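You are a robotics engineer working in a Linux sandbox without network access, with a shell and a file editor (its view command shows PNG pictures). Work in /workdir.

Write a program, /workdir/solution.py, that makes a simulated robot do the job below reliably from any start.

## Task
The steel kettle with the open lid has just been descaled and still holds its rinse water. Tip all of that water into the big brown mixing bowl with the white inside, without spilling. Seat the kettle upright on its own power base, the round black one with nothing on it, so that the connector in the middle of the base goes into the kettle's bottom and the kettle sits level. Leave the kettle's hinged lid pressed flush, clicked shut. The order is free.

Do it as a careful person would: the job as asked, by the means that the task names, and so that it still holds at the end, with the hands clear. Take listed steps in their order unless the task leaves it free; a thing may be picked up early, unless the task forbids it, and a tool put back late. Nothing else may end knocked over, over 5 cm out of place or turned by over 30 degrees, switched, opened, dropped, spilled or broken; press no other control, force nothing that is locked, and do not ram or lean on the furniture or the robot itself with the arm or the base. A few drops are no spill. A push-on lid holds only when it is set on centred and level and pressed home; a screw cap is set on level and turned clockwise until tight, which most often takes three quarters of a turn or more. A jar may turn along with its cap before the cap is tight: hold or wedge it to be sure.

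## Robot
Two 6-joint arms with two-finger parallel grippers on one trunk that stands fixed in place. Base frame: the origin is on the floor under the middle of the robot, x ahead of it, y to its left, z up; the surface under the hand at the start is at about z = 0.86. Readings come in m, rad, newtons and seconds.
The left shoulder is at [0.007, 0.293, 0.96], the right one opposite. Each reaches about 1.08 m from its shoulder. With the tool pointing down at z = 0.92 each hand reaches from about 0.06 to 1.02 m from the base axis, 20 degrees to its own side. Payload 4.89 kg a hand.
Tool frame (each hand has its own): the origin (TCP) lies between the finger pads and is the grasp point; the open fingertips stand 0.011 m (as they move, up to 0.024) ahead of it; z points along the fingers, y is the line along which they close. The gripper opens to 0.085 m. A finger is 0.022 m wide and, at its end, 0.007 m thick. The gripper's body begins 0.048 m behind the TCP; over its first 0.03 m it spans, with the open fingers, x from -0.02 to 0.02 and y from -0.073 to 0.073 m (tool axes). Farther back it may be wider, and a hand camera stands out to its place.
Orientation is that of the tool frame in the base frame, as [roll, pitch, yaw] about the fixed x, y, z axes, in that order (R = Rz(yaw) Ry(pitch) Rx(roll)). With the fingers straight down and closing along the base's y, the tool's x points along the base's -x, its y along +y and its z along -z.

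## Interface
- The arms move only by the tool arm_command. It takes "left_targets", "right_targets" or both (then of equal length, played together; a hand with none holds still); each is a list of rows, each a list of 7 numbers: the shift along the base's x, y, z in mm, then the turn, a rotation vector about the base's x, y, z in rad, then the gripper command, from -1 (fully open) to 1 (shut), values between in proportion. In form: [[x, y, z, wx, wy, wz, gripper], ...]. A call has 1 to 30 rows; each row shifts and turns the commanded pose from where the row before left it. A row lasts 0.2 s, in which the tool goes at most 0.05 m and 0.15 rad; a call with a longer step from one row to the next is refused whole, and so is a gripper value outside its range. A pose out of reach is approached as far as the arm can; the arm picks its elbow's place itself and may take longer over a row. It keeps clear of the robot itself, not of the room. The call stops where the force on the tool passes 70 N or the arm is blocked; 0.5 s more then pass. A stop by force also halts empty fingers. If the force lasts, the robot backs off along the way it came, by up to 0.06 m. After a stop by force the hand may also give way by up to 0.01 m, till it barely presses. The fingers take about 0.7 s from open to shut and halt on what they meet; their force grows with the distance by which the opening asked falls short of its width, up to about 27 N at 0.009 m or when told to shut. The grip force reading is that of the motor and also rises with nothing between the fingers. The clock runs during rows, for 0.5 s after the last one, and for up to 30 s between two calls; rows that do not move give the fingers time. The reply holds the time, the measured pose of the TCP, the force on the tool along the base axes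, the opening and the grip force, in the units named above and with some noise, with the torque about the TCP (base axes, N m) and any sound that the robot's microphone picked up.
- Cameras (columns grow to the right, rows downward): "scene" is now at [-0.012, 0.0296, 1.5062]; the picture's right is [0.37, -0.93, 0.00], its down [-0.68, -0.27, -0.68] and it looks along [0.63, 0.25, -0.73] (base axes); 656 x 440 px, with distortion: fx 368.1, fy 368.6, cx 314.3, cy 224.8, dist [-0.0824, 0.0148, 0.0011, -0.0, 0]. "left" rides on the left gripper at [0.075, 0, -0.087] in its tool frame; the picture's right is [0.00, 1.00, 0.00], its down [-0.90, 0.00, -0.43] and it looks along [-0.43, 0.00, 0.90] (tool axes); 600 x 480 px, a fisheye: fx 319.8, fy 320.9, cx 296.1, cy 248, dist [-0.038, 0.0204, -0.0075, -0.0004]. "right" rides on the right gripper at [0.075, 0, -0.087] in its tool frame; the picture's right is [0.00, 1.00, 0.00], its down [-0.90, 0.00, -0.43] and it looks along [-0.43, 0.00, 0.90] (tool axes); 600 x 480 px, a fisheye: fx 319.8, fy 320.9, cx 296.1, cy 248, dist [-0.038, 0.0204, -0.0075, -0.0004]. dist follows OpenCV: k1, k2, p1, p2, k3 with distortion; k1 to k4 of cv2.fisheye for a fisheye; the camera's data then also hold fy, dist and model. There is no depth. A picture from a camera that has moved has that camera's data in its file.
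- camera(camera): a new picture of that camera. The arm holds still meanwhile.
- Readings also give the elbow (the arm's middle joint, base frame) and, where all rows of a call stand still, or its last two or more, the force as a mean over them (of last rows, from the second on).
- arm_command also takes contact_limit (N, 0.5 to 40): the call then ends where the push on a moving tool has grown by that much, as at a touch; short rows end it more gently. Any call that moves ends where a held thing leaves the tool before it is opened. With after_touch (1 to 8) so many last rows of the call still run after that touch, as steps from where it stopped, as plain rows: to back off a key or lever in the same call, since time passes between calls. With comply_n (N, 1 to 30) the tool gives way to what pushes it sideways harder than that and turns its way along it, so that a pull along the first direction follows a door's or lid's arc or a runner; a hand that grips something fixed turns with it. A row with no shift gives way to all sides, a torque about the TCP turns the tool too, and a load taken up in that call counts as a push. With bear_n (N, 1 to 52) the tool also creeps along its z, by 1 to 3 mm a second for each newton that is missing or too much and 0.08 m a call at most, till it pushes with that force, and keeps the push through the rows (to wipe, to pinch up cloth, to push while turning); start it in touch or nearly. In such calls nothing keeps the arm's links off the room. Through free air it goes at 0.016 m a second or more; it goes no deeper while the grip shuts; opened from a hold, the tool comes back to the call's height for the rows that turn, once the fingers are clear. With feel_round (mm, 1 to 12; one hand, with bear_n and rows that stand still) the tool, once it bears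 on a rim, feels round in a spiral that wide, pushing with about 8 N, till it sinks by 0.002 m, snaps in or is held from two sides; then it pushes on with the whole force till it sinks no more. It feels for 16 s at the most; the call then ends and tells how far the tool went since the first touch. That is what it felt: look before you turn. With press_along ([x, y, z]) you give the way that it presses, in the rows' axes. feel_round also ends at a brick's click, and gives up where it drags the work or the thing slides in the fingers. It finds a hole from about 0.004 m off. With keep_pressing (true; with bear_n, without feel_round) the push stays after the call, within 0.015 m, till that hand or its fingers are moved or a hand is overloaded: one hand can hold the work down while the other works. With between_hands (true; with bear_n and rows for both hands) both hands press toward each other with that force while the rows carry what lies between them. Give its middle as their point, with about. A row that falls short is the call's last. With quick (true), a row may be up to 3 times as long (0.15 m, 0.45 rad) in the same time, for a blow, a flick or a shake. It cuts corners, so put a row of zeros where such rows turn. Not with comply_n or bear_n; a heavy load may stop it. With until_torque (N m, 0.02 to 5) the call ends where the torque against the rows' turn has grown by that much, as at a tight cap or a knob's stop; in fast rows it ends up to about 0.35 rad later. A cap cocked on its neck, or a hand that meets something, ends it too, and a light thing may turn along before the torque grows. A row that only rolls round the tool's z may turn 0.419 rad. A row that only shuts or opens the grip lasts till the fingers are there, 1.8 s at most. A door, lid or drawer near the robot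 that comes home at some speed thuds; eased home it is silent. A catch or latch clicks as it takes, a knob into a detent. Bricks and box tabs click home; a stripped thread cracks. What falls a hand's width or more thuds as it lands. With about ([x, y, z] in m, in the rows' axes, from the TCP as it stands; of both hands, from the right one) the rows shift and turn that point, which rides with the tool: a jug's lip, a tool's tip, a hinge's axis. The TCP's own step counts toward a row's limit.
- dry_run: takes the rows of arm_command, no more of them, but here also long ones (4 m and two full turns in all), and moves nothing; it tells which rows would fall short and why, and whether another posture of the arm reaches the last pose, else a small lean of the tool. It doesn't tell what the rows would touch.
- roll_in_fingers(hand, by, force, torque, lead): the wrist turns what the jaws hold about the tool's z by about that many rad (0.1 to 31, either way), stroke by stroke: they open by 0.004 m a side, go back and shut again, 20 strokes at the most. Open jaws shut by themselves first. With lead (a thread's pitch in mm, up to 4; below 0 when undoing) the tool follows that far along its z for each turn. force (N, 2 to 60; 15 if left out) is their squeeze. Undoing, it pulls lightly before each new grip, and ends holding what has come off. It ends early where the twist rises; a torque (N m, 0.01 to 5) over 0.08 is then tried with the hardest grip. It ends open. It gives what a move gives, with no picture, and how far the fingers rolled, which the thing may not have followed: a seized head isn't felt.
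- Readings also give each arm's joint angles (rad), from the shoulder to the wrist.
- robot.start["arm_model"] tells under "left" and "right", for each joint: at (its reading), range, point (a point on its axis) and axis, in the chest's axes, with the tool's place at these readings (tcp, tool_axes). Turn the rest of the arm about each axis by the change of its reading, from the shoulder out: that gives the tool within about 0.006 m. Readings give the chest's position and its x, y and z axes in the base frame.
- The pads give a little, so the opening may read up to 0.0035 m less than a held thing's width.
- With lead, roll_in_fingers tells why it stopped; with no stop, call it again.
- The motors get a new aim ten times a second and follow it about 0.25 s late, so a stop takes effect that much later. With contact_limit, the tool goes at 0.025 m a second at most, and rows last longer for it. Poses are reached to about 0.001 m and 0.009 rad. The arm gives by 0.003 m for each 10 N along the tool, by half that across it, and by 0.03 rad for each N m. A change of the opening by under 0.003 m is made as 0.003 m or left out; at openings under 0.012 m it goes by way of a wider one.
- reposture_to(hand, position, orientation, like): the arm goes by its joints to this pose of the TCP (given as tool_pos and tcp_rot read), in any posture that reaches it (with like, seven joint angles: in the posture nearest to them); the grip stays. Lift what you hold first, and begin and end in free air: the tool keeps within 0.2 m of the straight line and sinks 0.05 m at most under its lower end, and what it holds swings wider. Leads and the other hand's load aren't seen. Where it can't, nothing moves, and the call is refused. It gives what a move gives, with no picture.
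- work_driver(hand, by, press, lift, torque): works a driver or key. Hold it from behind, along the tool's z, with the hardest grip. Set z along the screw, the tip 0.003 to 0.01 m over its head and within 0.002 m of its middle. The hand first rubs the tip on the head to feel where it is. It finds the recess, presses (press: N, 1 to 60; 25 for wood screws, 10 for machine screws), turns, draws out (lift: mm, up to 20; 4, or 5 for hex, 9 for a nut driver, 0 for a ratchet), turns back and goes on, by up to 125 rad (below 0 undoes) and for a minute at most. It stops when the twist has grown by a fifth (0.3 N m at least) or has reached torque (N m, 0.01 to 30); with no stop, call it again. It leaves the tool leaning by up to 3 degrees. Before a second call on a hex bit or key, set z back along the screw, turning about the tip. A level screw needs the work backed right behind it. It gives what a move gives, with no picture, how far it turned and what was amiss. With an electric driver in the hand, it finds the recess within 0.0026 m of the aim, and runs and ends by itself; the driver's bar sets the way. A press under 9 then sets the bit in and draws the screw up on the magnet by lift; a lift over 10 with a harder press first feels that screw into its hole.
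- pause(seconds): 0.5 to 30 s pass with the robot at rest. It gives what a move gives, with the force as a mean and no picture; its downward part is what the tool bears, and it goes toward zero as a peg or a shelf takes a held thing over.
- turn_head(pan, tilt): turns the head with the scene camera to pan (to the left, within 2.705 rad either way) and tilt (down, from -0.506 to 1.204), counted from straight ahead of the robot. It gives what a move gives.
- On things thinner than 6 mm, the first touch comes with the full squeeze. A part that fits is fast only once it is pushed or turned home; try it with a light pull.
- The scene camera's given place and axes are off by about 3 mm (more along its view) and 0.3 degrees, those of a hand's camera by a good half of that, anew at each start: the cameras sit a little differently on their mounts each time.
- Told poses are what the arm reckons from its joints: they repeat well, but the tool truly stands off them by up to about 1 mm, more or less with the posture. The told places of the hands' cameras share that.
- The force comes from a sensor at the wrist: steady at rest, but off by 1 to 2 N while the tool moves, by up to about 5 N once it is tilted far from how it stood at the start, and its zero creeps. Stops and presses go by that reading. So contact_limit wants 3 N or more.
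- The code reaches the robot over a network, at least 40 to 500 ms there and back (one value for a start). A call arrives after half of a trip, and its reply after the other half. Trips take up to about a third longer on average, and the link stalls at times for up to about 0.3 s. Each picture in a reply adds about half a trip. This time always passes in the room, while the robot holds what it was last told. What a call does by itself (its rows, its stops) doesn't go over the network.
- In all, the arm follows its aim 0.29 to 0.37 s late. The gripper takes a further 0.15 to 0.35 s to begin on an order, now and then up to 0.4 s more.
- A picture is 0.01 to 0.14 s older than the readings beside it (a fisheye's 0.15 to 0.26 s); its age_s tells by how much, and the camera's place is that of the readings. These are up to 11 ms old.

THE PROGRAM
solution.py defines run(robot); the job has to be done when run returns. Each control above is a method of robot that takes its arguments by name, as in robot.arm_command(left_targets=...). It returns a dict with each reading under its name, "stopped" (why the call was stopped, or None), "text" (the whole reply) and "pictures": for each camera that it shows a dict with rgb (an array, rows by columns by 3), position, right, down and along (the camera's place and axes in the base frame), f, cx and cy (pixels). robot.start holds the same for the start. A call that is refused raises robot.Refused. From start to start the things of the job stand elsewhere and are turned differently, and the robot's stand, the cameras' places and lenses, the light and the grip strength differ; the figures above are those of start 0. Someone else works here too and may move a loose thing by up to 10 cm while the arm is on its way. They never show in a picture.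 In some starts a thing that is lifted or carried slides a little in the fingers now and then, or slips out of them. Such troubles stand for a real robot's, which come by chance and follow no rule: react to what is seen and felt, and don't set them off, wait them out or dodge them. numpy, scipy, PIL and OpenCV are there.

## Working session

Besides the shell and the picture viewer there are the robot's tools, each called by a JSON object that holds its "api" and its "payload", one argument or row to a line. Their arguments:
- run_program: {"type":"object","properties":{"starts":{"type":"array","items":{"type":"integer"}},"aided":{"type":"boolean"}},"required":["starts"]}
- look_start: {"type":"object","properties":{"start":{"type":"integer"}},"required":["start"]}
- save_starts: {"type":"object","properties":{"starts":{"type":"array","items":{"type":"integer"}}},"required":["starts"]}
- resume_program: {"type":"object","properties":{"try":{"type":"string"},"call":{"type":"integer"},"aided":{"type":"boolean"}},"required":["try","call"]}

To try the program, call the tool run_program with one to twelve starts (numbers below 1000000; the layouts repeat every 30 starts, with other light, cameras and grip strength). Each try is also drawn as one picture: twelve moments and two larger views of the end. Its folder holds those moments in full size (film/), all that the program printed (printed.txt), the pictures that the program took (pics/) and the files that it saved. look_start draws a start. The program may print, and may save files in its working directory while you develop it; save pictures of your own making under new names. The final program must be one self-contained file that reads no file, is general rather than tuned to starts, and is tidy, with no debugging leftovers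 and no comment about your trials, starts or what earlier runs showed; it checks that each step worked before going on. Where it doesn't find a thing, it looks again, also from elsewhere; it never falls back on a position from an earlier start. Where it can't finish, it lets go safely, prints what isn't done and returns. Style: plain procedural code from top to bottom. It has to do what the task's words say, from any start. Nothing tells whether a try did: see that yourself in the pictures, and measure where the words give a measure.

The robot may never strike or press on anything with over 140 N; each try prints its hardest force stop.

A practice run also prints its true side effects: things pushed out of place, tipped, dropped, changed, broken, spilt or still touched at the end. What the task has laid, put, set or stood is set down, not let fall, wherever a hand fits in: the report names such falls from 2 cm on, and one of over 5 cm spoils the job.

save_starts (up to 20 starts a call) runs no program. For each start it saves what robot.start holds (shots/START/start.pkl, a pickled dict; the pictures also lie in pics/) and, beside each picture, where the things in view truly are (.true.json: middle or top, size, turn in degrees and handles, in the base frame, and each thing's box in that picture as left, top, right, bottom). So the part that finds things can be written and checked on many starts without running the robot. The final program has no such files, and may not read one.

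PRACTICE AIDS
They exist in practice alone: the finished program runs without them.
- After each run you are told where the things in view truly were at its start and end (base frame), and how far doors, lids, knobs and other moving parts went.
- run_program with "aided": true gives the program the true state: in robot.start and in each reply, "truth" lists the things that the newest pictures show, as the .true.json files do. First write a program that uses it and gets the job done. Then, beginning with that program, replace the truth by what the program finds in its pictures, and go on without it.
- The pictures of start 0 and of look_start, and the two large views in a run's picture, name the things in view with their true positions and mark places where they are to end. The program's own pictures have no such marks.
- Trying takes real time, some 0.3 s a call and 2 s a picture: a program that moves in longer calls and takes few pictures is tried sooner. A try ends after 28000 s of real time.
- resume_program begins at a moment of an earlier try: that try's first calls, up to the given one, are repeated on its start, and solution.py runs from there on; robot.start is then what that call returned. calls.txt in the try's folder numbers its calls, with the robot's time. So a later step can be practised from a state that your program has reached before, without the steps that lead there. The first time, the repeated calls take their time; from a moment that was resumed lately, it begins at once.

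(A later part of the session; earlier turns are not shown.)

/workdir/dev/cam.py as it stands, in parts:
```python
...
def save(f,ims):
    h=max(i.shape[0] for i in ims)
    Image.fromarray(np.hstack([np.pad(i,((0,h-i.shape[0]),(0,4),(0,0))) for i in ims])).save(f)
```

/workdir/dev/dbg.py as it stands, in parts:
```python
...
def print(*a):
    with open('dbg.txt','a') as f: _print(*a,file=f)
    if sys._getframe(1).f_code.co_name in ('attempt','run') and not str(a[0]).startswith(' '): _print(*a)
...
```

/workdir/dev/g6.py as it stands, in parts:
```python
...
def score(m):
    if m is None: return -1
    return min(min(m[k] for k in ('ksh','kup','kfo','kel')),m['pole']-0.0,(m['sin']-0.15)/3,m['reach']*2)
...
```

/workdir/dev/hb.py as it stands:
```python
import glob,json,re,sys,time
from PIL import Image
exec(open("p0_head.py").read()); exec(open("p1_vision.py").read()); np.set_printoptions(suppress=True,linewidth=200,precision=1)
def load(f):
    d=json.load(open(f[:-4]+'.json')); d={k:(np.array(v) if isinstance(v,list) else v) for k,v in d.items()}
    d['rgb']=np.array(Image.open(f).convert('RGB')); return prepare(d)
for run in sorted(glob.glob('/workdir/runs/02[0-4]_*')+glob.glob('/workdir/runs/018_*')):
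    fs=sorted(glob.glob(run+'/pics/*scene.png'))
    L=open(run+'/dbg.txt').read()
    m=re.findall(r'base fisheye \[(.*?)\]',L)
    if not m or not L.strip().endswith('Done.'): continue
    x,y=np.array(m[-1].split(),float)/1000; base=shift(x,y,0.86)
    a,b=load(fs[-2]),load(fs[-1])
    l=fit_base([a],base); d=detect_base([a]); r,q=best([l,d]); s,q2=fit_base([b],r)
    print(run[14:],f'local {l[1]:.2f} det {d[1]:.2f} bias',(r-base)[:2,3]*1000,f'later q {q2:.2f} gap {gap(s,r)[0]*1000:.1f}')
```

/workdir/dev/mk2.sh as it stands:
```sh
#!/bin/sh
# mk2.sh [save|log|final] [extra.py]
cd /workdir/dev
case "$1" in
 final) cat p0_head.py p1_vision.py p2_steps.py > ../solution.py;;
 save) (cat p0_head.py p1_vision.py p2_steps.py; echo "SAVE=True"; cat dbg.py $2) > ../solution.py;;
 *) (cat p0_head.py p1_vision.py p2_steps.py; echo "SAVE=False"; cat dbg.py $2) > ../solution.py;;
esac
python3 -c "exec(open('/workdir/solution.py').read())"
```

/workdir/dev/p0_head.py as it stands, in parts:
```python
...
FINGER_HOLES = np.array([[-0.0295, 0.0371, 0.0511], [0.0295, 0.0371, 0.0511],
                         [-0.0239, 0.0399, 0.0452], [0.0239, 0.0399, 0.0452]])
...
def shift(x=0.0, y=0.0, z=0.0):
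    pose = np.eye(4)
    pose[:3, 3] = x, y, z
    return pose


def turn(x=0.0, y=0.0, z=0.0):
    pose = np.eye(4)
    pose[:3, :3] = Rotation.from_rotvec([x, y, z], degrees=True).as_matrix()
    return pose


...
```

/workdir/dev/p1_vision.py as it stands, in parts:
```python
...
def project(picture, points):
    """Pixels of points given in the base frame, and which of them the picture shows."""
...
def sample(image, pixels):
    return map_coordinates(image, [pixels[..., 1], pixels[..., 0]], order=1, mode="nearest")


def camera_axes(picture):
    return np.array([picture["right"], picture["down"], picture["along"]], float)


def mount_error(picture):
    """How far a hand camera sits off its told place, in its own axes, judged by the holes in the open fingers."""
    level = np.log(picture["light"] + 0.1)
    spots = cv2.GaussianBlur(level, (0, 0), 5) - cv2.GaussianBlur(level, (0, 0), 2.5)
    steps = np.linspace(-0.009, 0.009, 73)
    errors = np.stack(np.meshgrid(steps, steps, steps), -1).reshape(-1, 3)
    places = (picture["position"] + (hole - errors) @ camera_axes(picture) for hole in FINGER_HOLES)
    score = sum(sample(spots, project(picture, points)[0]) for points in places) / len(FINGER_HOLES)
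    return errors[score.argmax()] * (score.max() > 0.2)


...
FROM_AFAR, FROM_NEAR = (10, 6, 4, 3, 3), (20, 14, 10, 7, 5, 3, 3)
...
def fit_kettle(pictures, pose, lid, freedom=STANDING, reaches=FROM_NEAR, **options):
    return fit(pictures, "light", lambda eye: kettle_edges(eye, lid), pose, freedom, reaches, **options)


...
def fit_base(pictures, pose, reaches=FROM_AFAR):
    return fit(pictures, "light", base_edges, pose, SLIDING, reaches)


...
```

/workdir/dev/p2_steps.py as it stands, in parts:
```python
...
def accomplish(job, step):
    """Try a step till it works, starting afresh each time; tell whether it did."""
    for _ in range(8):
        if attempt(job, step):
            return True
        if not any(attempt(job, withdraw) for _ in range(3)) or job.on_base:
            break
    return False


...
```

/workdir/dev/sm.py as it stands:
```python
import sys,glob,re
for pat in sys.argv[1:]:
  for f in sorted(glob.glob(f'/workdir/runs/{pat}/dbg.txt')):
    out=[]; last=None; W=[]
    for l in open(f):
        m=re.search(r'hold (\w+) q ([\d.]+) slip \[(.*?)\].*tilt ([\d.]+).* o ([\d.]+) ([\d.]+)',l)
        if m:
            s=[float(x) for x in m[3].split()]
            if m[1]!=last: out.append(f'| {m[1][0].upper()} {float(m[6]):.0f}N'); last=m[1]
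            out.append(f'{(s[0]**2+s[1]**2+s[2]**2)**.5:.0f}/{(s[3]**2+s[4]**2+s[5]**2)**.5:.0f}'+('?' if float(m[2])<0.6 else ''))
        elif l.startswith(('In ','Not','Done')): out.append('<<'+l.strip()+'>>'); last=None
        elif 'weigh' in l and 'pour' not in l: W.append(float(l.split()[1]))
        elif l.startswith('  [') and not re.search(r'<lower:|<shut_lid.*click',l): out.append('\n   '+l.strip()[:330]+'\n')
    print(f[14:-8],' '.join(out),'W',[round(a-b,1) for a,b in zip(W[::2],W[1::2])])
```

```bash
cd /workdir; python3 dev/sm.py '025_start9[02-9]' '025_start100' '025_start71' | cut -c1-420; echo; sed -n 1,62p runs/025_start91/dbg.txt | cut -c1-240
```

```text
025_start90 | L 34N 2/2 3/2 2/3 2/3 2/4 3/3 | R 34N 2/2 2/2 3/2 3/2 3/3 3/2 3/3 <<Done.>> W [8.6]
025_start92 | L 36N 2/1 3/1 2/2 2/2 2/3 3/3 | R 37N 2/1 2/1 3/2 3/2 3/2 3/2 <<Done.>> W [8.0]
025_start93 | L 36N 29/7 <<In empty_kettle: the kettle has slid in the fingers.>> | L 35N 29/7 15/3 <<In empty_kettle: the kettle has slid in the fingers.>> | L 36N 15/3 20/4 <<In empty_kettle: the kettle has slid in the fingers.>> | L 35N 20/4 8/3 9/3 16/4 16/4 14/6 20/8 | R 36N 1/1 1/1 2/1 2/2 2/1 2/1 <<Done.>> W [8.4]
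025_start94 | L 35N 1/2 1/2 1/2 2/2 2/3 1/3 | R 35N 2/1 1/1 3/1 3/2 4/1 3/1 <<Done.>> W [8.0]
025_start95 | L 30N 2/1 2/1 2/1 2/2 2/3 2/2 | R 30N 2/1 2/1 2/1 2/1 2/1 2/1 <<Done.>> W [8.4]
025_start96 | L 30N 2/1 3/1 2/2 2/2 2/3 2/2 | R 30N 2/1 2/1 3/2 3/1 3/1 2/1 <<Done.>> W [8.2]
025_start97 | L 33N 2/1 6/3 5/3 5/3 6/6 8/6 | R 33N 2/1 3/1 11/2 11/2 11/2 11/2 <<Done.>> W [8.3]
025_start98 | L 44N 1/1 2/1 1/1 2/2 3/5 10/6 | R 44N 2/1 2/1 1/1 1/1 1/1 0/1 <<Done.>> W [8.3]
025_start99 | L 37N 2/2 2/2 1/2 2/3 2/4 3/3 | R 37N 1/1 2/1 2/1 2/1 2/1 2/1 <<Done.>> W [8.8]
025_start100 | L 34N 1/1 1/1 8/3 8/3 8/6 7/5 | R 34N 1/1 1/1 2/1 2/1 3/1 2/1 <<Done.>> W [8.6]
025_start71 | L 24N 2/1 0/1 1/1 1/1 3/4 1/3 | R 23N 1/0 1/0 2/1 2/1 2/1 2/1 <<Done.>> W [8.7]

#01 [9] t=25 find kettle [489. -52.] yaw 89.5 q 0.84 true [0.49, -0.082, 0.97]
#02 [13] t=38 kettle right q 0.52 moved [ 0.1 -5.8  3.2] err [-1.2 -8.5 -0.  -0.   0.   2.6] lid 81.8
    lid 0.0 q 0.56
  [14] t=41 play:452<move:467<go:474 right [0.4879, -0.0632, 1.1675] F [0.4, -0.7, 0.4] o 0.0439  ['heard: click']
#03 [16] t=42 kettle right q 0.57 moved [  1.   -1.7 -11.6] err [ -0.1 -10.2  -0.   -0.    0.   -8.9] lid -0.0
  [19] t=50 play:452<move:467<shut_lid:683 right [0.4914, -0.0476, 1.1131] F [-2.3, 2.2, 1.6] o 0.0238 stopped in row 7 (right hand): the force on the tool changed by as much as was asked; the commanded pose now l []
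#04 [23] t=57 kettle right q 0.86 moved [ 0.1 -0.8 -2.9] err [ -2.6 -12.5   0.    0.   -0.1  -9.1] lid -0.0
    lid 0.0 q 0.29
#05 [28] t=69 find kettle [491. -51.] yaw 87.3 q 0.91 true [0.491, -0.081, 0.97]
#06 [31] t=72 find bowl [502. 300.] yaw 0.0 q 0.96 true [0.499, 0.303, 0.91]
#07 [34] t=78 kettle left q 0.86 moved [-1.6  2.2  0.6] err [-3.1 -0.1  0.   0.  -0.1  0.5] lid -0.0
#08 [37] t=82 kettle left q 0.90 moved [ 1.1 -0.2 -0.3] err [-2.1 -0.3  0.   0.  -0.1  0.2] lid -0.0
#09 [40] t=88 kettle left q 0.81 moved [ 0.6 -0.1 -0.1] err [-1.4 -0.4  0.   0.  -0.1  0. ] lid -0.0
#10 [45] t=98 hold left q 0.83 slip [ 0.5  1.5  1.   0.4 -0.6 -0.2] at [493.2 -36.9 924.4] tilt 23.1 err [-0.1 -0.6 -1.4 -0.3 -0.  -0.5] o 0.0245 31.4 Fz -8.3
#11 [48] t=102 hold left q 0.77 slip [ 0.6  1.3  0.8  0.1 -0.8 -0.2] at [ 491.5  -48.6 1059.9] tilt 34.9 err [-0.5 -0.2 -1.1 -0.2 -0.   0. ] o 0.0245 30.6 Fz -8.3
#12 [51] t=108 hold left q 0.73 slip [ 0.8  1.2  1.   0.4 -0.9 -0.2] at [ 325.1  122.8 1096. ] tilt 54.9 err [-1.9 -0.9  0.1 -0.5  0.6 -0.5] o 0.0241 30.7 Fz -7.4
#13 [55] t=122 bowl fisheye [497.5 283.4] q 0.85 true [0.499, 0.303, 0.91]
#14 [58] t=126 hold left q 0.76 slip [ 1.5  1.1  4.2 -0.4 -1.9  0.3] at [ 308.8  106.4 1065. ] tilt 69.0 err [-1.4 -1.1 -1.7  0.3 -0.1  0.6] o 0.0241 31.1 Fz -8.3
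#15 [63] t=143 hold left q 0.88 slip [ 1.7  0.8  1.2  0.  -1.5 -0.7] at [ 367.6  156.8 1169.8] tilt 118.3 err [ 1.1 -0.3  1.2 -0.2  0.4  0.4] o 0.0241 31.1 Fz -5.9
    weigh 6.00 t=145 pour:734<empty_kettle:752<attempt:837
    weigh 5.90 t=147 pour:736<empty_kettle:752<attempt:837
#16 [74] t=174 hold left q 0.87 slip [ 0.8  1.4  2.   0.8 -1.  -0.8] at [491.1 -47.9 908.3] tilt 0.8 err [-0.4 -0.4 -1.9 -0.4  0.1 -0.4] o 0.0241 31.0 Fz -6.2
    weigh 6.40 t=176 empty_kettle:756<attempt:837<attempt:957
  [77] t=182 play:452<move:467<lower:636 left [0.4813, -0.1737, 1.0016] F [0.6, 0.6, -4.0] o 0.0241 stopped in row 14 (left hand): the force on the tool changed by as much as was asked; the commanded pose now l []
    weigh -2.30 t=188 empty_kettle:758<attempt:837<attempt:957
#17 [85] t=198 find kettle [489. -51.] yaw 87.5 q 0.92 true [0.49, -0.081, 0.97]
#18 [88] t=202 find base [ 755. -278.] yaw 0.0 q 0.83 true [0.76, -0.275, 0.877]
#19 [92] t=214 base fisheye [ 771.8 -275.3] q 0.65 true [0.76, -0.275, 0.871]
#21 [99] t=225 kettle right q 0.83 moved [10.9  3.4  0.8] err [ 9.8  1.6  0.3  0.2 -0.3  0.7] lid -0.0
#22 [102] t=229 kettle right q 0.64 moved [0.6 3.4 0.1] err [10.5  4.9  0.3  0.2 -0.3  0.8] lid -0.0
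  [103] t=234 play:452<move:467<go:474 right [0.4885, -0.1737, 1.0008] F [-1.8, 0.2, -0.3] o 0.0443 stopped in row 19 (right hand): the force on the tool changed by as much as was asked; the commanded pose now  []
In seat_kettle: the right hand did not get where it was sent.
    ^^^ [103] t=234
#23 [112] t=257 find kettle [493. -48.] yaw 88.1 q 0.91 true [0.494, -0.078, 0.97]
#24 [115] t=260 find base [ 756. -278.] yaw 0.0 q 0.86 true [0.76, -0.275, 0.877]
#25 [119] t=272 base fisheye [ 772.  -275.6] q 0.64 true [0.76, -0.275, 0.871]
#27 [126] t=284 kettle right q 0.82 moved [10.8  3.7  0.9] err [ 9.4  1.  -0.2 -0.2  0.1  0.3] lid -0.0
#28 [129] t=287 kettle right q 0.59 moved [0.8 3.3 0.1] err [10.3  4.3 -0.2 -0.2  0.1  0.4] lid -0.0
  [130] t=292 play:452<move:467<go:474 right [0.4951, -0.1715, 1.001] F [-1.0, 0.4, -0.2] o 0.0443 stopped in row 19 (right hand): the force on the tool changed by as much as was asked; the commanded pose now  []
In seat_kettle: the right hand did not get where it was sent.
    ^^^ [130] t=292
#29 [139] t=315 find kettle [497. -46.] yaw 88.9 q 0.90 true [0.499, -0.076, 0.97]
#30 [142] t=318 find base [ 756. -278.] yaw 0.0 q 0.87 true [0.76, -0.275, 0.877]
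#31 [146] t=330 base fisheye [ 772.1 -275.6] q 0.63 true [0.76, -0.275, 0.871]
#33 [153] t=342 kettle right q 0.79 moved [10.6  4.1  1. ] err [ 9.   1.8  0.1  0.1 -0.1  1. ] lid -0.0
#34 [156] t=346 kettle right q 0.64 moved [0.8 2.8 0.1] err [ 9.8  4.7  0.1  0.1 -0.1  1.1] lid -0.0
  [157] t=350 play:452<move:467<go:474 right [0.4994, -0.1702, 1.0014] F [-1.0, 0.3, 0.1] o 0.0443 stopped in row 19 (right hand): the force on the tool changed by as much as was asked; the commanded pose now  []
In seat_kettle: the right hand did not get where it was sent.
    ^^^ [157] t=350
#35 [166] t=373 find kettle [500. -44.] yaw 89.4 q 0.90 true [0.501, -0.074, 0.97]
#36 [169] t=376 find base [ 756. -278.] yaw 0.0 q 0.89 true [0.76, -0.275, 0.877]
#37 [173] t=388 base fisheye [ 771.5 -275.4] q 0.66 true [0.76, -0.275, 0.871]
#39 [180] t=400 kettle right q 0.82 moved [10.5  4.3  1. ] err [ 9.4  1.7 -0.  -0.   0.   0.4] lid -0.0
#40 [183] t=404 kettle right q 0.59 moved [0.9 3.2 0.1] err [10.3  5.  -0.  -0.   0.   0.4] lid -0.0
  [184] t=408 play:452<move:467<go:474 right [0.4976, -0.1673, 1.0015] F [-1.3, 0.3, -0.5] o 0.0443 stopped in row 18 (right hand): the force on the tool changed by as much as was asked; the commanded pose now  []
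In seat_kettle: the right hand did not get where it was sent.
    ^^^ [184] t=408
#41 [193] t=431 find kettle [502. -43.] yaw 89.9 q 0.91 true [0.504, -0.073, 0.97]
#42 [196] t=434 find base [ 756. -278.] yaw 0.0 q 0.87 true [0.76, -0.275, 0.877]
#43 [200] t=446 base fisheye [ 771.9 -275.7] q 0.63 true [0.76, -0.275, 0.871]
#45 [207] t=458 kettle right q 0.80 moved [10.6  4.2  1. ] err [ 9.6  2.1  0.3  0.2 -0.2  0.7] lid -0.0
#46 [210] t=462 kettle right q 0.61 moved [0.3 3.1 0.1] err [10.   5.2  0.3  0.2 -0.2  0.8] lid -0.0
```

```bash
cd /workdir/dev; cat > hm.py <<'EOF'
exec(open('hb.py').read().split('for run in')[0])
def me(picture):
    level = np.log(picture["light"] + 0.1)
    spots = cv2.GaussianBlur(level, (0, 0), 5) - cv2.GaussianBlur(level, (0, 0), 2.5)
    steps = np.linspace(-0.009, 0.009, 73)
    errors = np.stack(np.meshgrid(steps, steps, steps), -1).reshape(-1, 3)
    places = (picture["position"] + (hole - errors) @ camera_axes(picture) for hole in FINGER_HOLES)
    each=np.array([sample(spots, project(picture, points)[0]) for points in places]); score=each.mean(0)
    return errors[score.argmax()],score.max(),each[:,score.argmax()]
seen={}
for run in sorted(glob.glob('/workdir/runs/0*_start*')):
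    s=int(run.split('start')[1])
    if s in seen or not glob.glob(run+'/pics/000_right.png'): continue
    seen[s]=run
R=[]
for s,run in sorted(seen.items()):
    for h in ('left','right'):
        e,q,each=me(load(f'{run}/pics/000_{h}.png')); R.append((s,h,e*1000,q,each))
R.sort(key=lambda r:r[4].min())
np.set_printoptions(precision=2)
for r in R[:14]: print(r[0],r[1],r[2],round(float(r[3]),2),r[4])
print('largest'); 
for r in sorted(R,key=lambda r:-abs(r[2]).max())[:6]: print(r[0],r[1],r[2],round(float(r[3]),2),r[4])
E=np.array([r[2] for r in R]); print(len(E),E.mean(0),E.std(0),np.median([r[3] for r in R]))
ims=[Image.open(f'/workdir/runs/025_start91/pics/000_{n}.png') for n in ('right','left')]
c=Image.new('RGB',(1200,480)); [c.paste(i,(600*k,0)) for k,i in enumerate(ims)]; c.save('v.png')
EOF
python3 hm.py
```

```text
91 right [0.  8.5 8.5] 0.32 [0.01 0.02 0.56 0.67]
1 right [-0.5  -1.5   4.25] 0.38 [0.58 0.72 0.03 0.21]
68 left [-0.75 -0.25  5.25] 0.45 [0.56 0.5  0.26 0.48]
69 right [0.5  1.75 0.5 ] 0.52 [0.38 0.56 0.49 0.64]
36 left [-1.75  0.75  0.75] 0.54 [0.58 0.41 0.66 0.5 ]
45 right [-0.25 -0.75  0.75] 0.5 [0.42 0.52 0.45 0.61]
79 right [-1.5   1.   -0.25] 0.57 [0.42 0.65 0.49 0.71]
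90 right [-2.25 -0.25  2.75] 0.55 [0.48 0.6  0.43 0.69]
99 left [ 1.   -1.5   1.25] 0.58 [0.71 0.51 0.69 0.43]
99 right [-0.25  1.25 -0.75] 0.51 [0.46 0.54 0.43 0.6 ]
40 right [ 0.5  -1.75  1.75] 0.52 [0.47 0.61 0.44 0.57]
71 right [1.25 1.5  1.  ] 0.55 [0.44 0.59 0.48 0.68]
63 right [-0.75 -0.5  -1.  ] 0.52 [0.44 0.58 0.46 0.62]
73 left [ 0.5   0.   -0.75] 0.57 [0.62 0.44 0.68 0.52]
largest
91 right [0.  8.5 8.5] 0.32 [0.01 0.02 0.56 0.67]
17 right [-1.25  1.25  6.25] 0.62 [0.54 0.72 0.6  0.63]
68 left [-0.75 -0.25  5.25] 0.45 [0.56 0.5  0.26 0.48]
76 right [-0.25  1.    4.75] 0.57 [0.59 0.63 0.49 0.56]
1 right [-0.5  -1.5   4.25] 0.38 [0.58 0.72 0.03 0.21]
64 right [ 0.75 -1.    4.  ] 0.55 [0.53 0.6  0.59 0.47]
112 [-0.01 -0.06  0.56] [1.1  1.25 2.1 ] 0.5741112
```

View /workdir/dev/v.png

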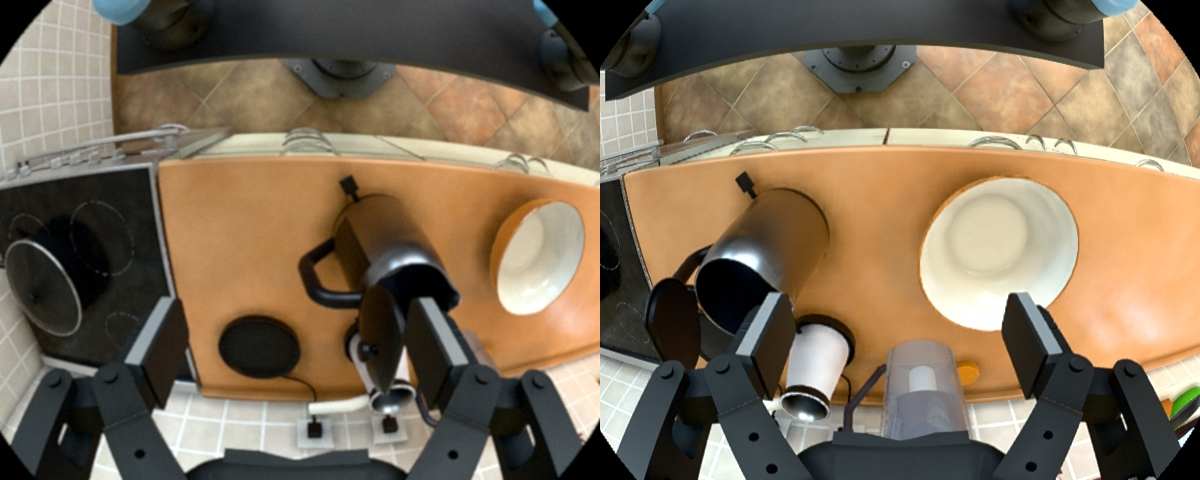

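```bash
cd /workdir/dev; python3 - <<'EOF'
s=open('p1_vision.py').read()
def rep(s,a,b,n=1):
    assert s.count(a)==n,(a,s.count(a)); return s.replace(a,b)
s=rep(s,'''    steps = np.linspace(-0.009, 0.009, 73)
    errors = np.stack(np.meshgrid(steps, steps, steps), -1).reshape(-1, 3)
''','''    # A hole on or beyond the picture's lower edge counts as half found.
    spots[-5:] = 0.25
    across, along = np.linspace(-0.006, 0.006, 49), np.linspace(-0.009, 0.009, 73)
    errors = np.stack(np.meshgrid(across, across, along), -1).reshape(-1, 3)
''')
s=rep(s,'(score.max() > 0.2)','(score.max() > 0.3)')
open('p1_vision.py','w').write(s)
EOF
cat > hm2.py <<'EOF'
exec(open('hm.py').read().split('R=[]')[0])
np.set_printoptions(precision=2)
for s,run in sorted(seen.items()):
    for h in ('left','right'):
        p=load(f'{run}/pics/000_{h}.png'); a=me(p)[0]*1000; b=mount_error(p)*1000
        if abs(a-b).max()>0.3 or not b.any(): print(s,h,a,b)
p=load('/workdir/runs/025_start91/pics/000_right.png'); m=mount_error(p)
fs=sorted(glob.glob('/workdir/runs/025_start91/pics/*_right.png')); print([f[-13:-10] for f in fs][:12])
for f in fs[5:8]:
    q=load(f); q['position']=q['position']+m@camera_axes(q)
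    for r,k in (fit_base([q],shift(0.76,-0.275,0.86),FROM_NEAR),fit_kettle([q],shift(0.49,-0.05,0.86)@turn(z=88),0.0)): print(f[-13:],r[:2,3]*1000,round(k,2))
EOF
python3 hm2.py
```

```text
91 right [0.  8.5 8.5] [ 0.  -1.5  6. ]
['000', '018', '022', '031', '071', '117', '124', '128', '146', '154', '157', '176']
117_right.png [ 758.38 -273.76] 0.96
117_right.png [490. -50.] 0.0
124_right.png [ 758.6  -273.93] 1.0
124_right.png [489.89 -48.32] 0.87
128_right.png [ 758.71 -274.09] 0.78
128_right.png [490.45 -48.57] 0.87
```

```bash
cd /workdir/dev; sed -i 's/    for _ in range(8):/    for _ in range(10):/' p2_steps.py; grep -n 'range(10)' p2_steps.py; ./mk2.sh log
```

```text
322:    for _ in range(10):
433:    for _ in range(10):
```

{"api": "run_program", "payload": {
  "starts": [91,101,102,103,104,105,106,107,108,109,120,121],
  "aided": true
}}

```text
start 91: the program ran to its end; ended at 294 s after 138 calls; force stops 0; side effects: none; picture: runs/026_start91/film.png
truly, at the start (base frame, m): electric kettle middle [0.49, -0.082, 0.97], turned -90.0 degrees; mixing bowl middle [0.499, 0.303, 0.91], turned -142.0 degrees; kettle base top [0.76, -0.275, 0.877], turned -90.0 degrees; kettle lid middle [0.491, -0.104, 1.138], turned to 81.8 degrees (shut 0.0, open 82.0); kettle switch middle [0.392, -0.106, 0.882], turned to 0.0 degrees (shut 0.0, open 14.0)
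truly, at the end (base frame, m): electric kettle middle [0.765, -0.306, 0.986], turned -81.0 degrees; mixing bowl middle [0.499, 0.303, 0.91], turned -141.0 degrees; kettle base top [0.76, -0.275, 0.877], turned -90.0 degrees; kettle lid middle [0.761, -0.277, 1.095], turned to -0.0 degrees (shut 0.0, open 82.0)
truly, parts that move: kettle lid turns from 0 (shut) to 82 (open) degrees: 81.8 at the start, -0 to 81.8 on the way, -0 at the end; kettle switch turns from 0 (shut) to 14 (open) degrees: 0 at the start, 0 to 0 on the way, 0 at the end; coffee pot switch turns from 0 (shut) to 14 (open) degrees: -0 at the start, -0 to -0 on the way, -0 at the end; jam cupboard door turns from 0 (shut) to 100 (open) degrees: 0 at the start, 0 to 0 on the way, 0 at the end; top stack drawer slides from 0 (shut) to 351 (open) mm: 0 at the start, 0 to 0 on the way, 0 at the end; front left hob knob turns from 0 (shut) to 160 (open) degrees: 0 at the start, 0 to 0 on the way, 0 at the end; back left hob knob turns from 0 (shut) to 160 (open) degrees: 0 at the start, 0 to 0 on the way, 0 at the end
Done.

start 101: the program ran to its end; ended at 352 s after 138 calls; force stops 0; side effects: none; picture: runs/026_start101/film.png
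truly, at the start (base frame, m): electric kettle middle [0.49, -0.133, 0.97], turned -90.0 degrees; mixing bowl middle [0.493, 0.41, 0.91], turned 106.0 degrees; kettle base top [0.76, -0.325, 0.877], turned -90.0 degrees; kettle lid middle [0.491, -0.154, 1.138], turned to 81.8 degrees (shut 0.0, open 82.0)
truly, at the end (base frame, m): electric kettle middle [0.766, -0.356, 0.986], turned -80.0 degrees; mixing bowl middle [0.493, 0.41, 0.91], turned 106.0 degrees; kettle base top [0.76, -0.325, 0.877], turned -90.0 degrees; kettle lid middle [0.761, -0.327, 1.095], turned to -0.0 degrees (shut 0.0, open 82.0)
truly, parts that move: kettle lid turns from 0 (shut) to 82 (open) degrees: 81.8 at the start, -0 to 81.8 on the way, -0 at the end; kettle switch turns from 0 (shut) to 14 (open) degrees: 0 at the start, 0 to 0 on the way, 0 at the end; coffee pot switch turns from 0 (shut) to 14 (open) degrees: -0 at the start, -0 to -0 on the way, -0 at the end; jam cupboard door turns from 0 (shut) to 100 (open) degrees: 0 at the start, 0 to 0 on the way, 0 at the end; top stack drawer slides from 0 (shut) to 351 (open) mm: 0 at the start, 0 to 0 on the way, 0 at the end; front left hob knob turns from 0 (shut) to 160 (open) degrees: 0 at the start, 0 to 0 on the way, 0 at the end; back left hob knob turns from 0 (shut) to 160 (open) degrees: 0 at the start, 0 to 0 on the way, 0 at the end
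Done.

start 102: the program ran to its end; ended at 294 s after 141 calls; force stops 0; side effects: none; picture: runs/026_start102/film.png
truly, at the start (base frame, m): electric kettle middle [0.49, -0.083, 0.97], turned -90.0 degrees; mixing bowl middle [0.466, 0.48, 0.91], turned -8.0 degrees; kettle base top [0.76, -0.275, 0.877], turned -90.0 degrees; kettle lid middle [0.491, -0.104, 1.138], turned to 81.8 degrees (shut 0.0, open 82.0); jam cupboard door middle [0.625, -0.144, 1.678], turned to 0.0 degrees (shut 0.0, open 100.0)
truly, at the end (base frame, m): electric kettle middle [0.765, -0.307, 0.986], turned -81.0 degrees; mixing bowl middle [0.466, 0.48, 0.91], turned -8.0 degrees; kettle base top [0.76, -0.275, 0.877], turned -90.0 degrees; kettle lid middle [0.761, -0.278, 1.095], turned to -0.0 degrees (shut 0.0, open 82.0)
truly, parts that move: kettle lid turns from 0 (shut) to 82 (open) degrees: 81.8 at the start, -0 to 81.8 on the way, -0 at the end; jam cupboard door turns from 0 (shut) to 100 (open) degrees: 0 at the start, 0 to 0 on the way, 0 at the end; kettle switch turns from 0 (shut) to 14 (open) degrees: 0 at the start, 0 to 0 on the way, 0 at the end; coffee pot switch turns from 0 (shut) to 14 (open) degrees: -0 at the start, -0 to -0 on the way, -0 at the end; top stack drawer slides from 0 (shut) to 351 (open) mm: 0 at the start, 0 to 0 on the way, 0 at the end; front left hob knob turns from 0 (shut) to 160 (open) degrees: 0 at the start, 0 to 0 on the way, 0 at the end; back left hob knob turns from 0 (shut) to 160 (open) degrees: 0 at the start, 0 to 0 on the way, 0 at the end
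Done.

start 103: the program ran to its end; ended at 285 s after 138 calls; force stops 0; side effects: none; picture: runs/026_start103/film.png
truly, at the start (base frame, m): electric kettle middle [0.49, -0.133, 0.97], turned -90.0 degrees; mixing bowl middle [0.511, 0.367, 0.91], turned -84.0 degrees; kettle base top [0.76, -0.325, 0.877], turned -90.0 degrees; kettle lid middle [0.491, -0.154, 1.138], turned to 81.8 degrees (shut 0.0, open 82.0); kettle switch middle [0.392, -0.157, 0.882], turned to 0.0 degrees (shut 0.0, open 14.0)
truly, at the end (base frame, m): electric kettle middle [0.765, -0.356, 0.986], turned -81.0 degrees; mixing bowl middle [0.511, 0.367, 0.91], turned -84.0 degrees; kettle base top [0.76, -0.325, 0.877], turned -90.0 degrees; kettle lid middle [0.761, -0.327, 1.095], turned to -0.0 degrees (shut 0.0, open 82.0)
truly, parts that move: kettle lid turns from 0 (shut) to 82 (open) degrees: 81.8 at the start, -0 to 81.8 on the way, -0 at the end; kettle switch turns from 0 (shut) to 14 (open) degrees: 0 at the start, 0 to 0 on the way, 0 at the end; jam cupboard door turns from 0 (shut) to 100 (open) degrees: 0 at the start, 0 to 0 on the way, 0 at the end; coffee pot switch turns from 0 (shut) to 14 (open) degrees: -0 at the start, -0 to -0 on the way, -0 at the end; top stack drawer slides from 0 (shut) to 351 (open) mm: 0 at the start, 0 to 0 on the way, 0 at the end; front left hob knob turns from 0 (shut) to 160 (open) degrees: 0 at the start, 0 to 0 on the way, 0 at the end; back left hob knob turns from 0 (shut) to 160 (open) degrees: 0 at the start, 0 to 0 on the way, 0 at the end
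Done.

start 104: the program ran to its end; ended at 296 s after 138 calls; force stops 0; side effects: none; picture: runs/026_start104/film.png
truly, at the start (base frame, m): electric kettle middle [0.49, -0.082, 0.97], turned -90.0 degrees; mixing bowl middle [0.468, 0.395, 0.91], turned 71.0 degrees; kettle base top [0.76, -0.275, 0.877], turned -90.0 degrees; kettle lid middle [0.491, -0.104, 1.138], turned to 81.8 degrees (shut 0.0, open 82.0); kettle switch middle [0.392, -0.106, 0.882], turned to 0.0 degrees (shut 0.0, open 14.0)
truly, at the end (base frame, m): electric kettle middle [0.764, -0.307, 0.986], turned -80.0 degrees; mixing bowl middle [0.468, 0.395, 0.91], turned 71.0 degrees; kettle base top [0.76, -0.275, 0.877], turned -90.0 degrees; kettle lid middle [0.759, -0.279, 1.095], turned to -0.0 degrees (shut 0.0, open 82.0)
truly, parts that move: kettle lid turns from 0 (shut) to 82 (open) degrees: 81.8 at the start, -0 to 81.8 on the way, -0 at the end; kettle switch turns from 0 (shut) to 14 (open) degrees: 0 at the start, 0 to 0 on the way, 0 at the end; jam cupboard door turns from 0 (shut) to 100 (open) degrees: 0 at the start, 0 to 0 on the way, 0 at the end; coffee pot switch turns from 0 (shut) to 14 (open) degrees: -0 at the start, -0 to -0 on the way, -0 at the end; top stack drawer slides from 0 (shut) to 351 (open) mm: 0 at the start, 0 to 0 on the way, 0 at the end; front left hob knob turns from 0 (shut) to 160 (open) degrees: 0 at the start, 0 to 0 on the way, 0 at the end; back left hob knob turns from 0 (shut) to 160 (open) degrees: 0 at the start, 0 to 0 on the way, 0 at the end
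Done.

start 105: the program ran to its end; ended at 304 s after 138 calls; force stops 0; side effects: none; picture: runs/026_start105/film.png
truly, at the start (base frame, m): electric kettle middle [0.44, -0.132, 0.97], turned -90.0 degrees; mixing bowl middle [0.476, 0.345, 0.91], turned 83.0 degrees; kettle base top [0.71, -0.325, 0.877], turned -90.0 degrees; kettle lid middle [0.441, -0.154, 1.138], turned to 81.8 degrees (shut 0.0, open 82.0)
truly, at the end (base frame, m): electric kettle middle [0.715, -0.355, 0.986], turned -81.0 degrees; mixing bowl middle [0.476, 0.345, 0.91], turned 83.0 degrees; kettle base top [0.71, -0.325, 0.877], turned -90.0 degrees; kettle lid middle [0.711, -0.326, 1.095], turned to -0.0 degrees (shut 0.0, open 82.0)
truly, parts that move: kettle lid turns from 0 (shut) to 82 (open) degrees: 81.8 at the start, 0 to 81.8 on the way, -0 at the end; kettle switch turns from 0 (shut) to 14 (open) degrees: 0 at the start, 0 to 0 on the way, 0 at the end; coffee pot switch turns from 0 (shut) to 14 (open) degrees: -0 at the start, -0 to -0 on the way, -0 at the end; jam cupboard door turns from 0 (shut) to 100 (open) degrees: 0 at the start, 0 to 0 on the way, 0 at the end; top stack drawer slides from 0 (shut) to 351 (open) mm: 0 at the start, 0 to 0 on the way, 0 at the end; front left hob knob turns from 0 (shut) to 160 (open) degrees: 0 at the start, 0 to 0 on the way, 0 at the end; back left hob knob turns from 0 (shut) to 160 (open) degrees: 0 at the start, 0 to 0 on the way, 0 at the end
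Done.

start 106: the program ran to its end; ended at 280 s after 138 calls; force stops 0; side effects: none; picture: runs/026_start106/film.png
truly, at the start (base frame, m): electric kettle middle [0.49, -0.083, 0.97], turned -90.0 degrees; mixing bowl middle [0.508, 0.35, 0.91], turned -109.0 degrees; kettle base top [0.76, -0.275, 0.877], turned -90.0 degrees; kettle lid middle [0.491, -0.104, 1.138], turned to 81.8 degrees (shut 0.0, open 82.0)
truly, at the end (base frame, m): electric kettle middle [0.766, -0.309, 0.986], turned -79.0 degrees; mixing bowl middle [0.508, 0.35, 0.91], turned -109.0 degrees; kettle base top [0.76, -0.275, 0.877], turned -90.0 degrees; kettle lid middle [0.761, -0.281, 1.095], turned to -0.0 degrees (shut 0.0, open 82.0)
truly, parts that move: kettle lid turns from 0 (shut) to 82 (open) degrees: 81.8 at the start, -0 to 81.8 on the way, -0 at the end; kettle switch turns from 0 (shut) to 14 (open) degrees: 0 at the start, 0 to 0 on the way, 0 at the end; coffee pot switch turns from 0 (shut) to 14 (open) degrees: -0 at the start, -0 to -0 on the way, -0 at the end; jam cupboard door turns from 0 (shut) to 100 (open) degrees: 0 at the start, 0 to 0 on the way, 0 at the end; top stack drawer slides from 0 (shut) to 351 (open) mm: 0 at the start, 0 to 0 on the way, 0 at the end; front left hob knob turns from 0 (shut) to 160 (open) degrees: 0 at the start, 0 to 0 on the way, 0 at the end; back left hob knob turns from 0 (shut) to 160 (open) degrees: 0 at the start, 0 to 0 on the way, 0 at the end
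Done.

start 107: the program ran to its end; ended at 338 s after 169 calls; force stops 0; side effects: none; picture: runs/026_start107/film.png
truly, at the start (base frame, m): electric kettle middle [0.49, -0.083, 0.97], turned -90.0 degrees; mixing bowl middle [0.481, 0.36, 0.91], turned -30.0 degrees; kettle base top [0.76, -0.275, 0.877], turned -90.0 degrees; kettle lid middle [0.491, -0.104, 1.138], turned to 81.8 degrees (shut 0.0, open 82.0)
truly, at the end (base frame, m): electric kettle middle [0.766, -0.307, 0.986], turned -81.0 degrees; mixing bowl middle [0.481, 0.36, 0.91], turned -30.0 degrees; kettle base top [0.76, -0.275, 0.877], turned -90.0 degrees; kettle lid middle [0.762, -0.278, 1.095], turned to -0.0 degrees (shut 0.0, open 82.0)
truly, parts that move: kettle lid turns from 0 (shut) to 82 (open) degrees: 81.8 at the start, -0 to 81.8 on the way, -0 at the end; kettle switch turns from 0 (shut) to 14 (open) degrees: 0 at the start, 0 to 0 on the way, 0 at the end; coffee pot switch turns from 0 (shut) to 14 (open) degrees: -0 at the start, -0 to -0 on the way, -0 at the end; jam cupboard door turns from 0 (shut) to 100 (open) degrees: 0 at the start, 0 to 0 on the way, 0 at the end; top stack drawer slides from 0 (shut) to 351 (open) mm: 0 at the start, 0 to 0 on the way, 0 at the end; front left hob knob turns from 0 (shut) to 160 (open) degrees: 0 at the start, 0 to 0 on the way, 0 at the end; back left hob knob turns from 0 (shut) to 160 (open) degrees: 0 at the start, 0 to 0 on the way, 0 at the end
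In empty_kettle: the kettle has slid in the fingers.
Done.

start 108: the program ran to its end; ended at 305 s after 139 calls; force stops 0; side effects: none; picture: runs/026_start108/film.png
truly, at the start (base frame, m): electric kettle middle [0.49, -0.082, 0.97], turned -90.0 degrees; mixing bowl middle [0.531, 0.328, 0.91], turned 85.0 degrees; kettle base top [0.76, -0.275, 0.877], turned -90.0 degrees; kettle lid middle [0.491, -0.104, 1.138], turned to 81.8 degrees (shut 0.0, open 82.0); kettle switch middle [0.392, -0.106, 0.882], turned to 0.0 degrees (shut 0.0, open 14.0)
truly, at the end (base frame, m): electric kettle middle [0.765, -0.308, 0.986], turned -81.0 degrees; mixing bowl middle [0.531, 0.328, 0.91], turned 86.0 degrees; kettle base top [0.76, -0.275, 0.877], turned -90.0 degrees; kettle lid middle [0.761, -0.279, 1.095], turned to -0.0 degrees (shut 0.0, open 82.0)
truly, parts that move: kettle lid turns from 0 (shut) to 82 (open) degrees: 81.8 at the start, 0 to 81.8 on the way, -0 at the end; kettle switch turns from 0 (shut) to 14 (open) degrees: 0 at the start, 0 to 0 on the way, 0 at the end; coffee pot switch turns from 0 (shut) to 14 (open) degrees: -0 at the start, -0 to -0 on the way, -0 at the end; jam cupboard door turns from 0 (shut) to 100 (open) degrees: 0 at the start, 0 to 0 on the way, 0 at the end; top stack drawer slides from 0 (shut) to 351 (open) mm: 0 at the start, 0 to 0 on the way, 0 at the end; front left hob knob turns from 0 (shut) to 160 (open) degrees: 0 at the start, 0 to 0 on the way, 0 at the end; back left hob knob turns from 0 (shut) to 160 (open) degrees: 0 at the start, 0 to 0 on the way, 0 at the end
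Done.

start 109: the program ran to its end; ended at 286 s after 141 calls; force stops 0; side effects: none; picture: runs/026_start109/film.png
truly, at the start (base frame, m): electric kettle middle [0.44, -0.082, 0.97], turned -90.0 degrees; mixing bowl middle [0.452, 0.394, 0.91], turned -43.0 degrees; kettle base top [0.71, -0.275, 0.877], turned -90.0 degrees; kettle lid middle [0.441, -0.104, 1.138], turned to 81.8 degrees (shut 0.0, open 82.0)
truly, at the end (base frame, m): electric kettle middle [0.713, -0.306, 0.986], turned -80.0 degrees; mixing bowl middle [0.452, 0.394, 0.91], turned -43.0 degrees; kettle base top [0.71, -0.275, 0.877], turned -90.0 degrees; kettle lid middle [0.709, -0.278, 1.095], turned to -0.0 degrees (shut 0.0, open 82.0)
truly, parts that move: kettle lid turns from 0 (shut) to 82 (open) degrees: 81.8 at the start, 0 to 81.8 on the way, -0 at the end; kettle switch turns from 0 (shut) to 14 (open) degrees: 0 at the start, 0 to 0 on the way, 0 at the end; coffee pot switch turns from 0 (shut) to 14 (open) degrees: -0 at the start, -0 to -0 on the way, -0 at the end; jam cupboard door turns from 0 (shut) to 100 (open) degrees: 0 at the start, 0 to 0 on the way, 0 at the end; top stack drawer slides from 0 (shut) to 351 (open) mm: 0 at the start, 0 to 0 on the way, 0 at the end; front left hob knob turns from 0 (shut) to 160 (open) degrees: 0 at the start, 0 to 0 on the way, 0 at the end; back left hob knob turns from 0 (shut) to 160 (open) degrees: 0 at the start, 0 to 0 on the way, 0 at the end
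Done.

start 120: the program ran to its end; ended at 290 s after 138 calls; force stops 0; side effects: none; picture: runs/026_start120/film.png
truly, at the start (base frame, m): electric kettle middle [0.49, -0.083, 0.97], turned -90.0 degrees; mixing bowl middle [0.483, 0.468, 0.91], turned -66.0 degrees; kettle base top [0.76, -0.275, 0.877], turned -90.0 degrees; kettle lid middle [0.491, -0.104, 1.138], turned to 81.8 degrees (shut 0.0, open 82.0); kettle switch middle [0.392, -0.107, 0.882], turned to 0.0 degrees (shut 0.0, open 14.0)
truly, at the end (base frame, m): electric kettle middle [0.764, -0.305, 0.986], turned -81.0 degrees; mixing bowl middle [0.483, 0.468, 0.91], turned -66.0 degrees; kettle base top [0.76, -0.275, 0.877], turned -90.0 degrees; kettle lid middle [0.76, -0.276, 1.095], turned to -0.0 degrees (shut 0.0, open 82.0)
truly, parts that move: kettle lid turns from 0 (shut) to 82 (open) degrees: 81.8 at the start, -0 to 81.8 on the way, -0 at the end; kettle switch turns from 0 (shut) to 14 (open) degrees: 0 at the start, 0 to 0 on the way, 0 at the end; coffee pot switch turns from 0 (shut) to 14 (open) degrees: -0 at the start, -0 to -0 on the way, -0 at the end; jam cupboard door turns from 0 (shut) to 100 (open) degrees: 0 at the start, 0 to 0 on the way, 0 at the end; top stack drawer slides from 0 (shut) to 351 (open) mm: 0 at the start, 0 to 0 on the way, 0 at the end; cup cupboard door turns from 0 (shut) to 100 (open) degrees: 0 at the start, 0 to 0 on the way, 0 at the end; front left hob knob turns from 0 (shut) to 160 (open) degrees: 0 at the start, 0 to 0 on the way, 0 at the end; back left hob knob turns from 0 (shut) to 160 (open) degrees: 0 at the start, 0 to 0 on the way, 0 at the end
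Done.

start 121: the program ran to its end; ended at 318 s after 142 calls; force stops 0; side effects: none; picture: runs/026_start121/film.png
truly, at the start (base frame, m): electric kettle middle [0.49, -0.082, 0.97], turned -90.0 degrees; mixing bowl middle [0.499, 0.303, 0.91], turned -142.0 degrees; kettle base top [0.76, -0.275, 0.877], turned -90.0 degrees; kettle lid middle [0.491, -0.104, 1.138], turned to 81.8 degrees (shut 0.0, open 82.0); kettle switch middle [0.392, -0.106, 0.882], turned to 0.0 degrees (shut 0.0, open 14.0)
truly, at the end (base frame, m): electric kettle middle [0.762, -0.308, 0.986], turned -81.0 degrees; mixing bowl middle [0.499, 0.303, 0.91], turned -142.0 degrees; kettle base top [0.76, -0.275, 0.877], turned -90.0 degrees; kettle lid middle [0.758, -0.279, 1.095], turned to -0.0 degrees (shut 0.0, open 82.0)
truly, parts that move: kettle lid turns from 0 (shut) to 82 (open) degrees: 81.8 at the start, -0 to 81.8 on the way, -0 at the end; kettle switch turns from 0 (shut) to 14 (open) degrees: 0 at the start, 0 to 0 on the way, 0 at the end; coffee pot switch turns from 0 (shut) to 14 (open) degrees: -0 at the start, -0 to -0 on the way, -0 at the end; jam cupboard door turns from 0 (shut) to 100 (open) degrees: 0 at the start, 0 to 0 on the way, 0 at the end; top stack drawer slides from 0 (shut) to 351 (open) mm: 0 at the start, 0 to 0 on the way, 0 at the end; front left hob knob turns from 0 (shut) to 160 (open) degrees: 0 at the start, 0 to 0 on the way, 0 at the end; back left hob knob turns from 0 (shut) to 160 (open) degrees: 0 at the start, 0 to 0 on the way, 0 at the end
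Done.
```

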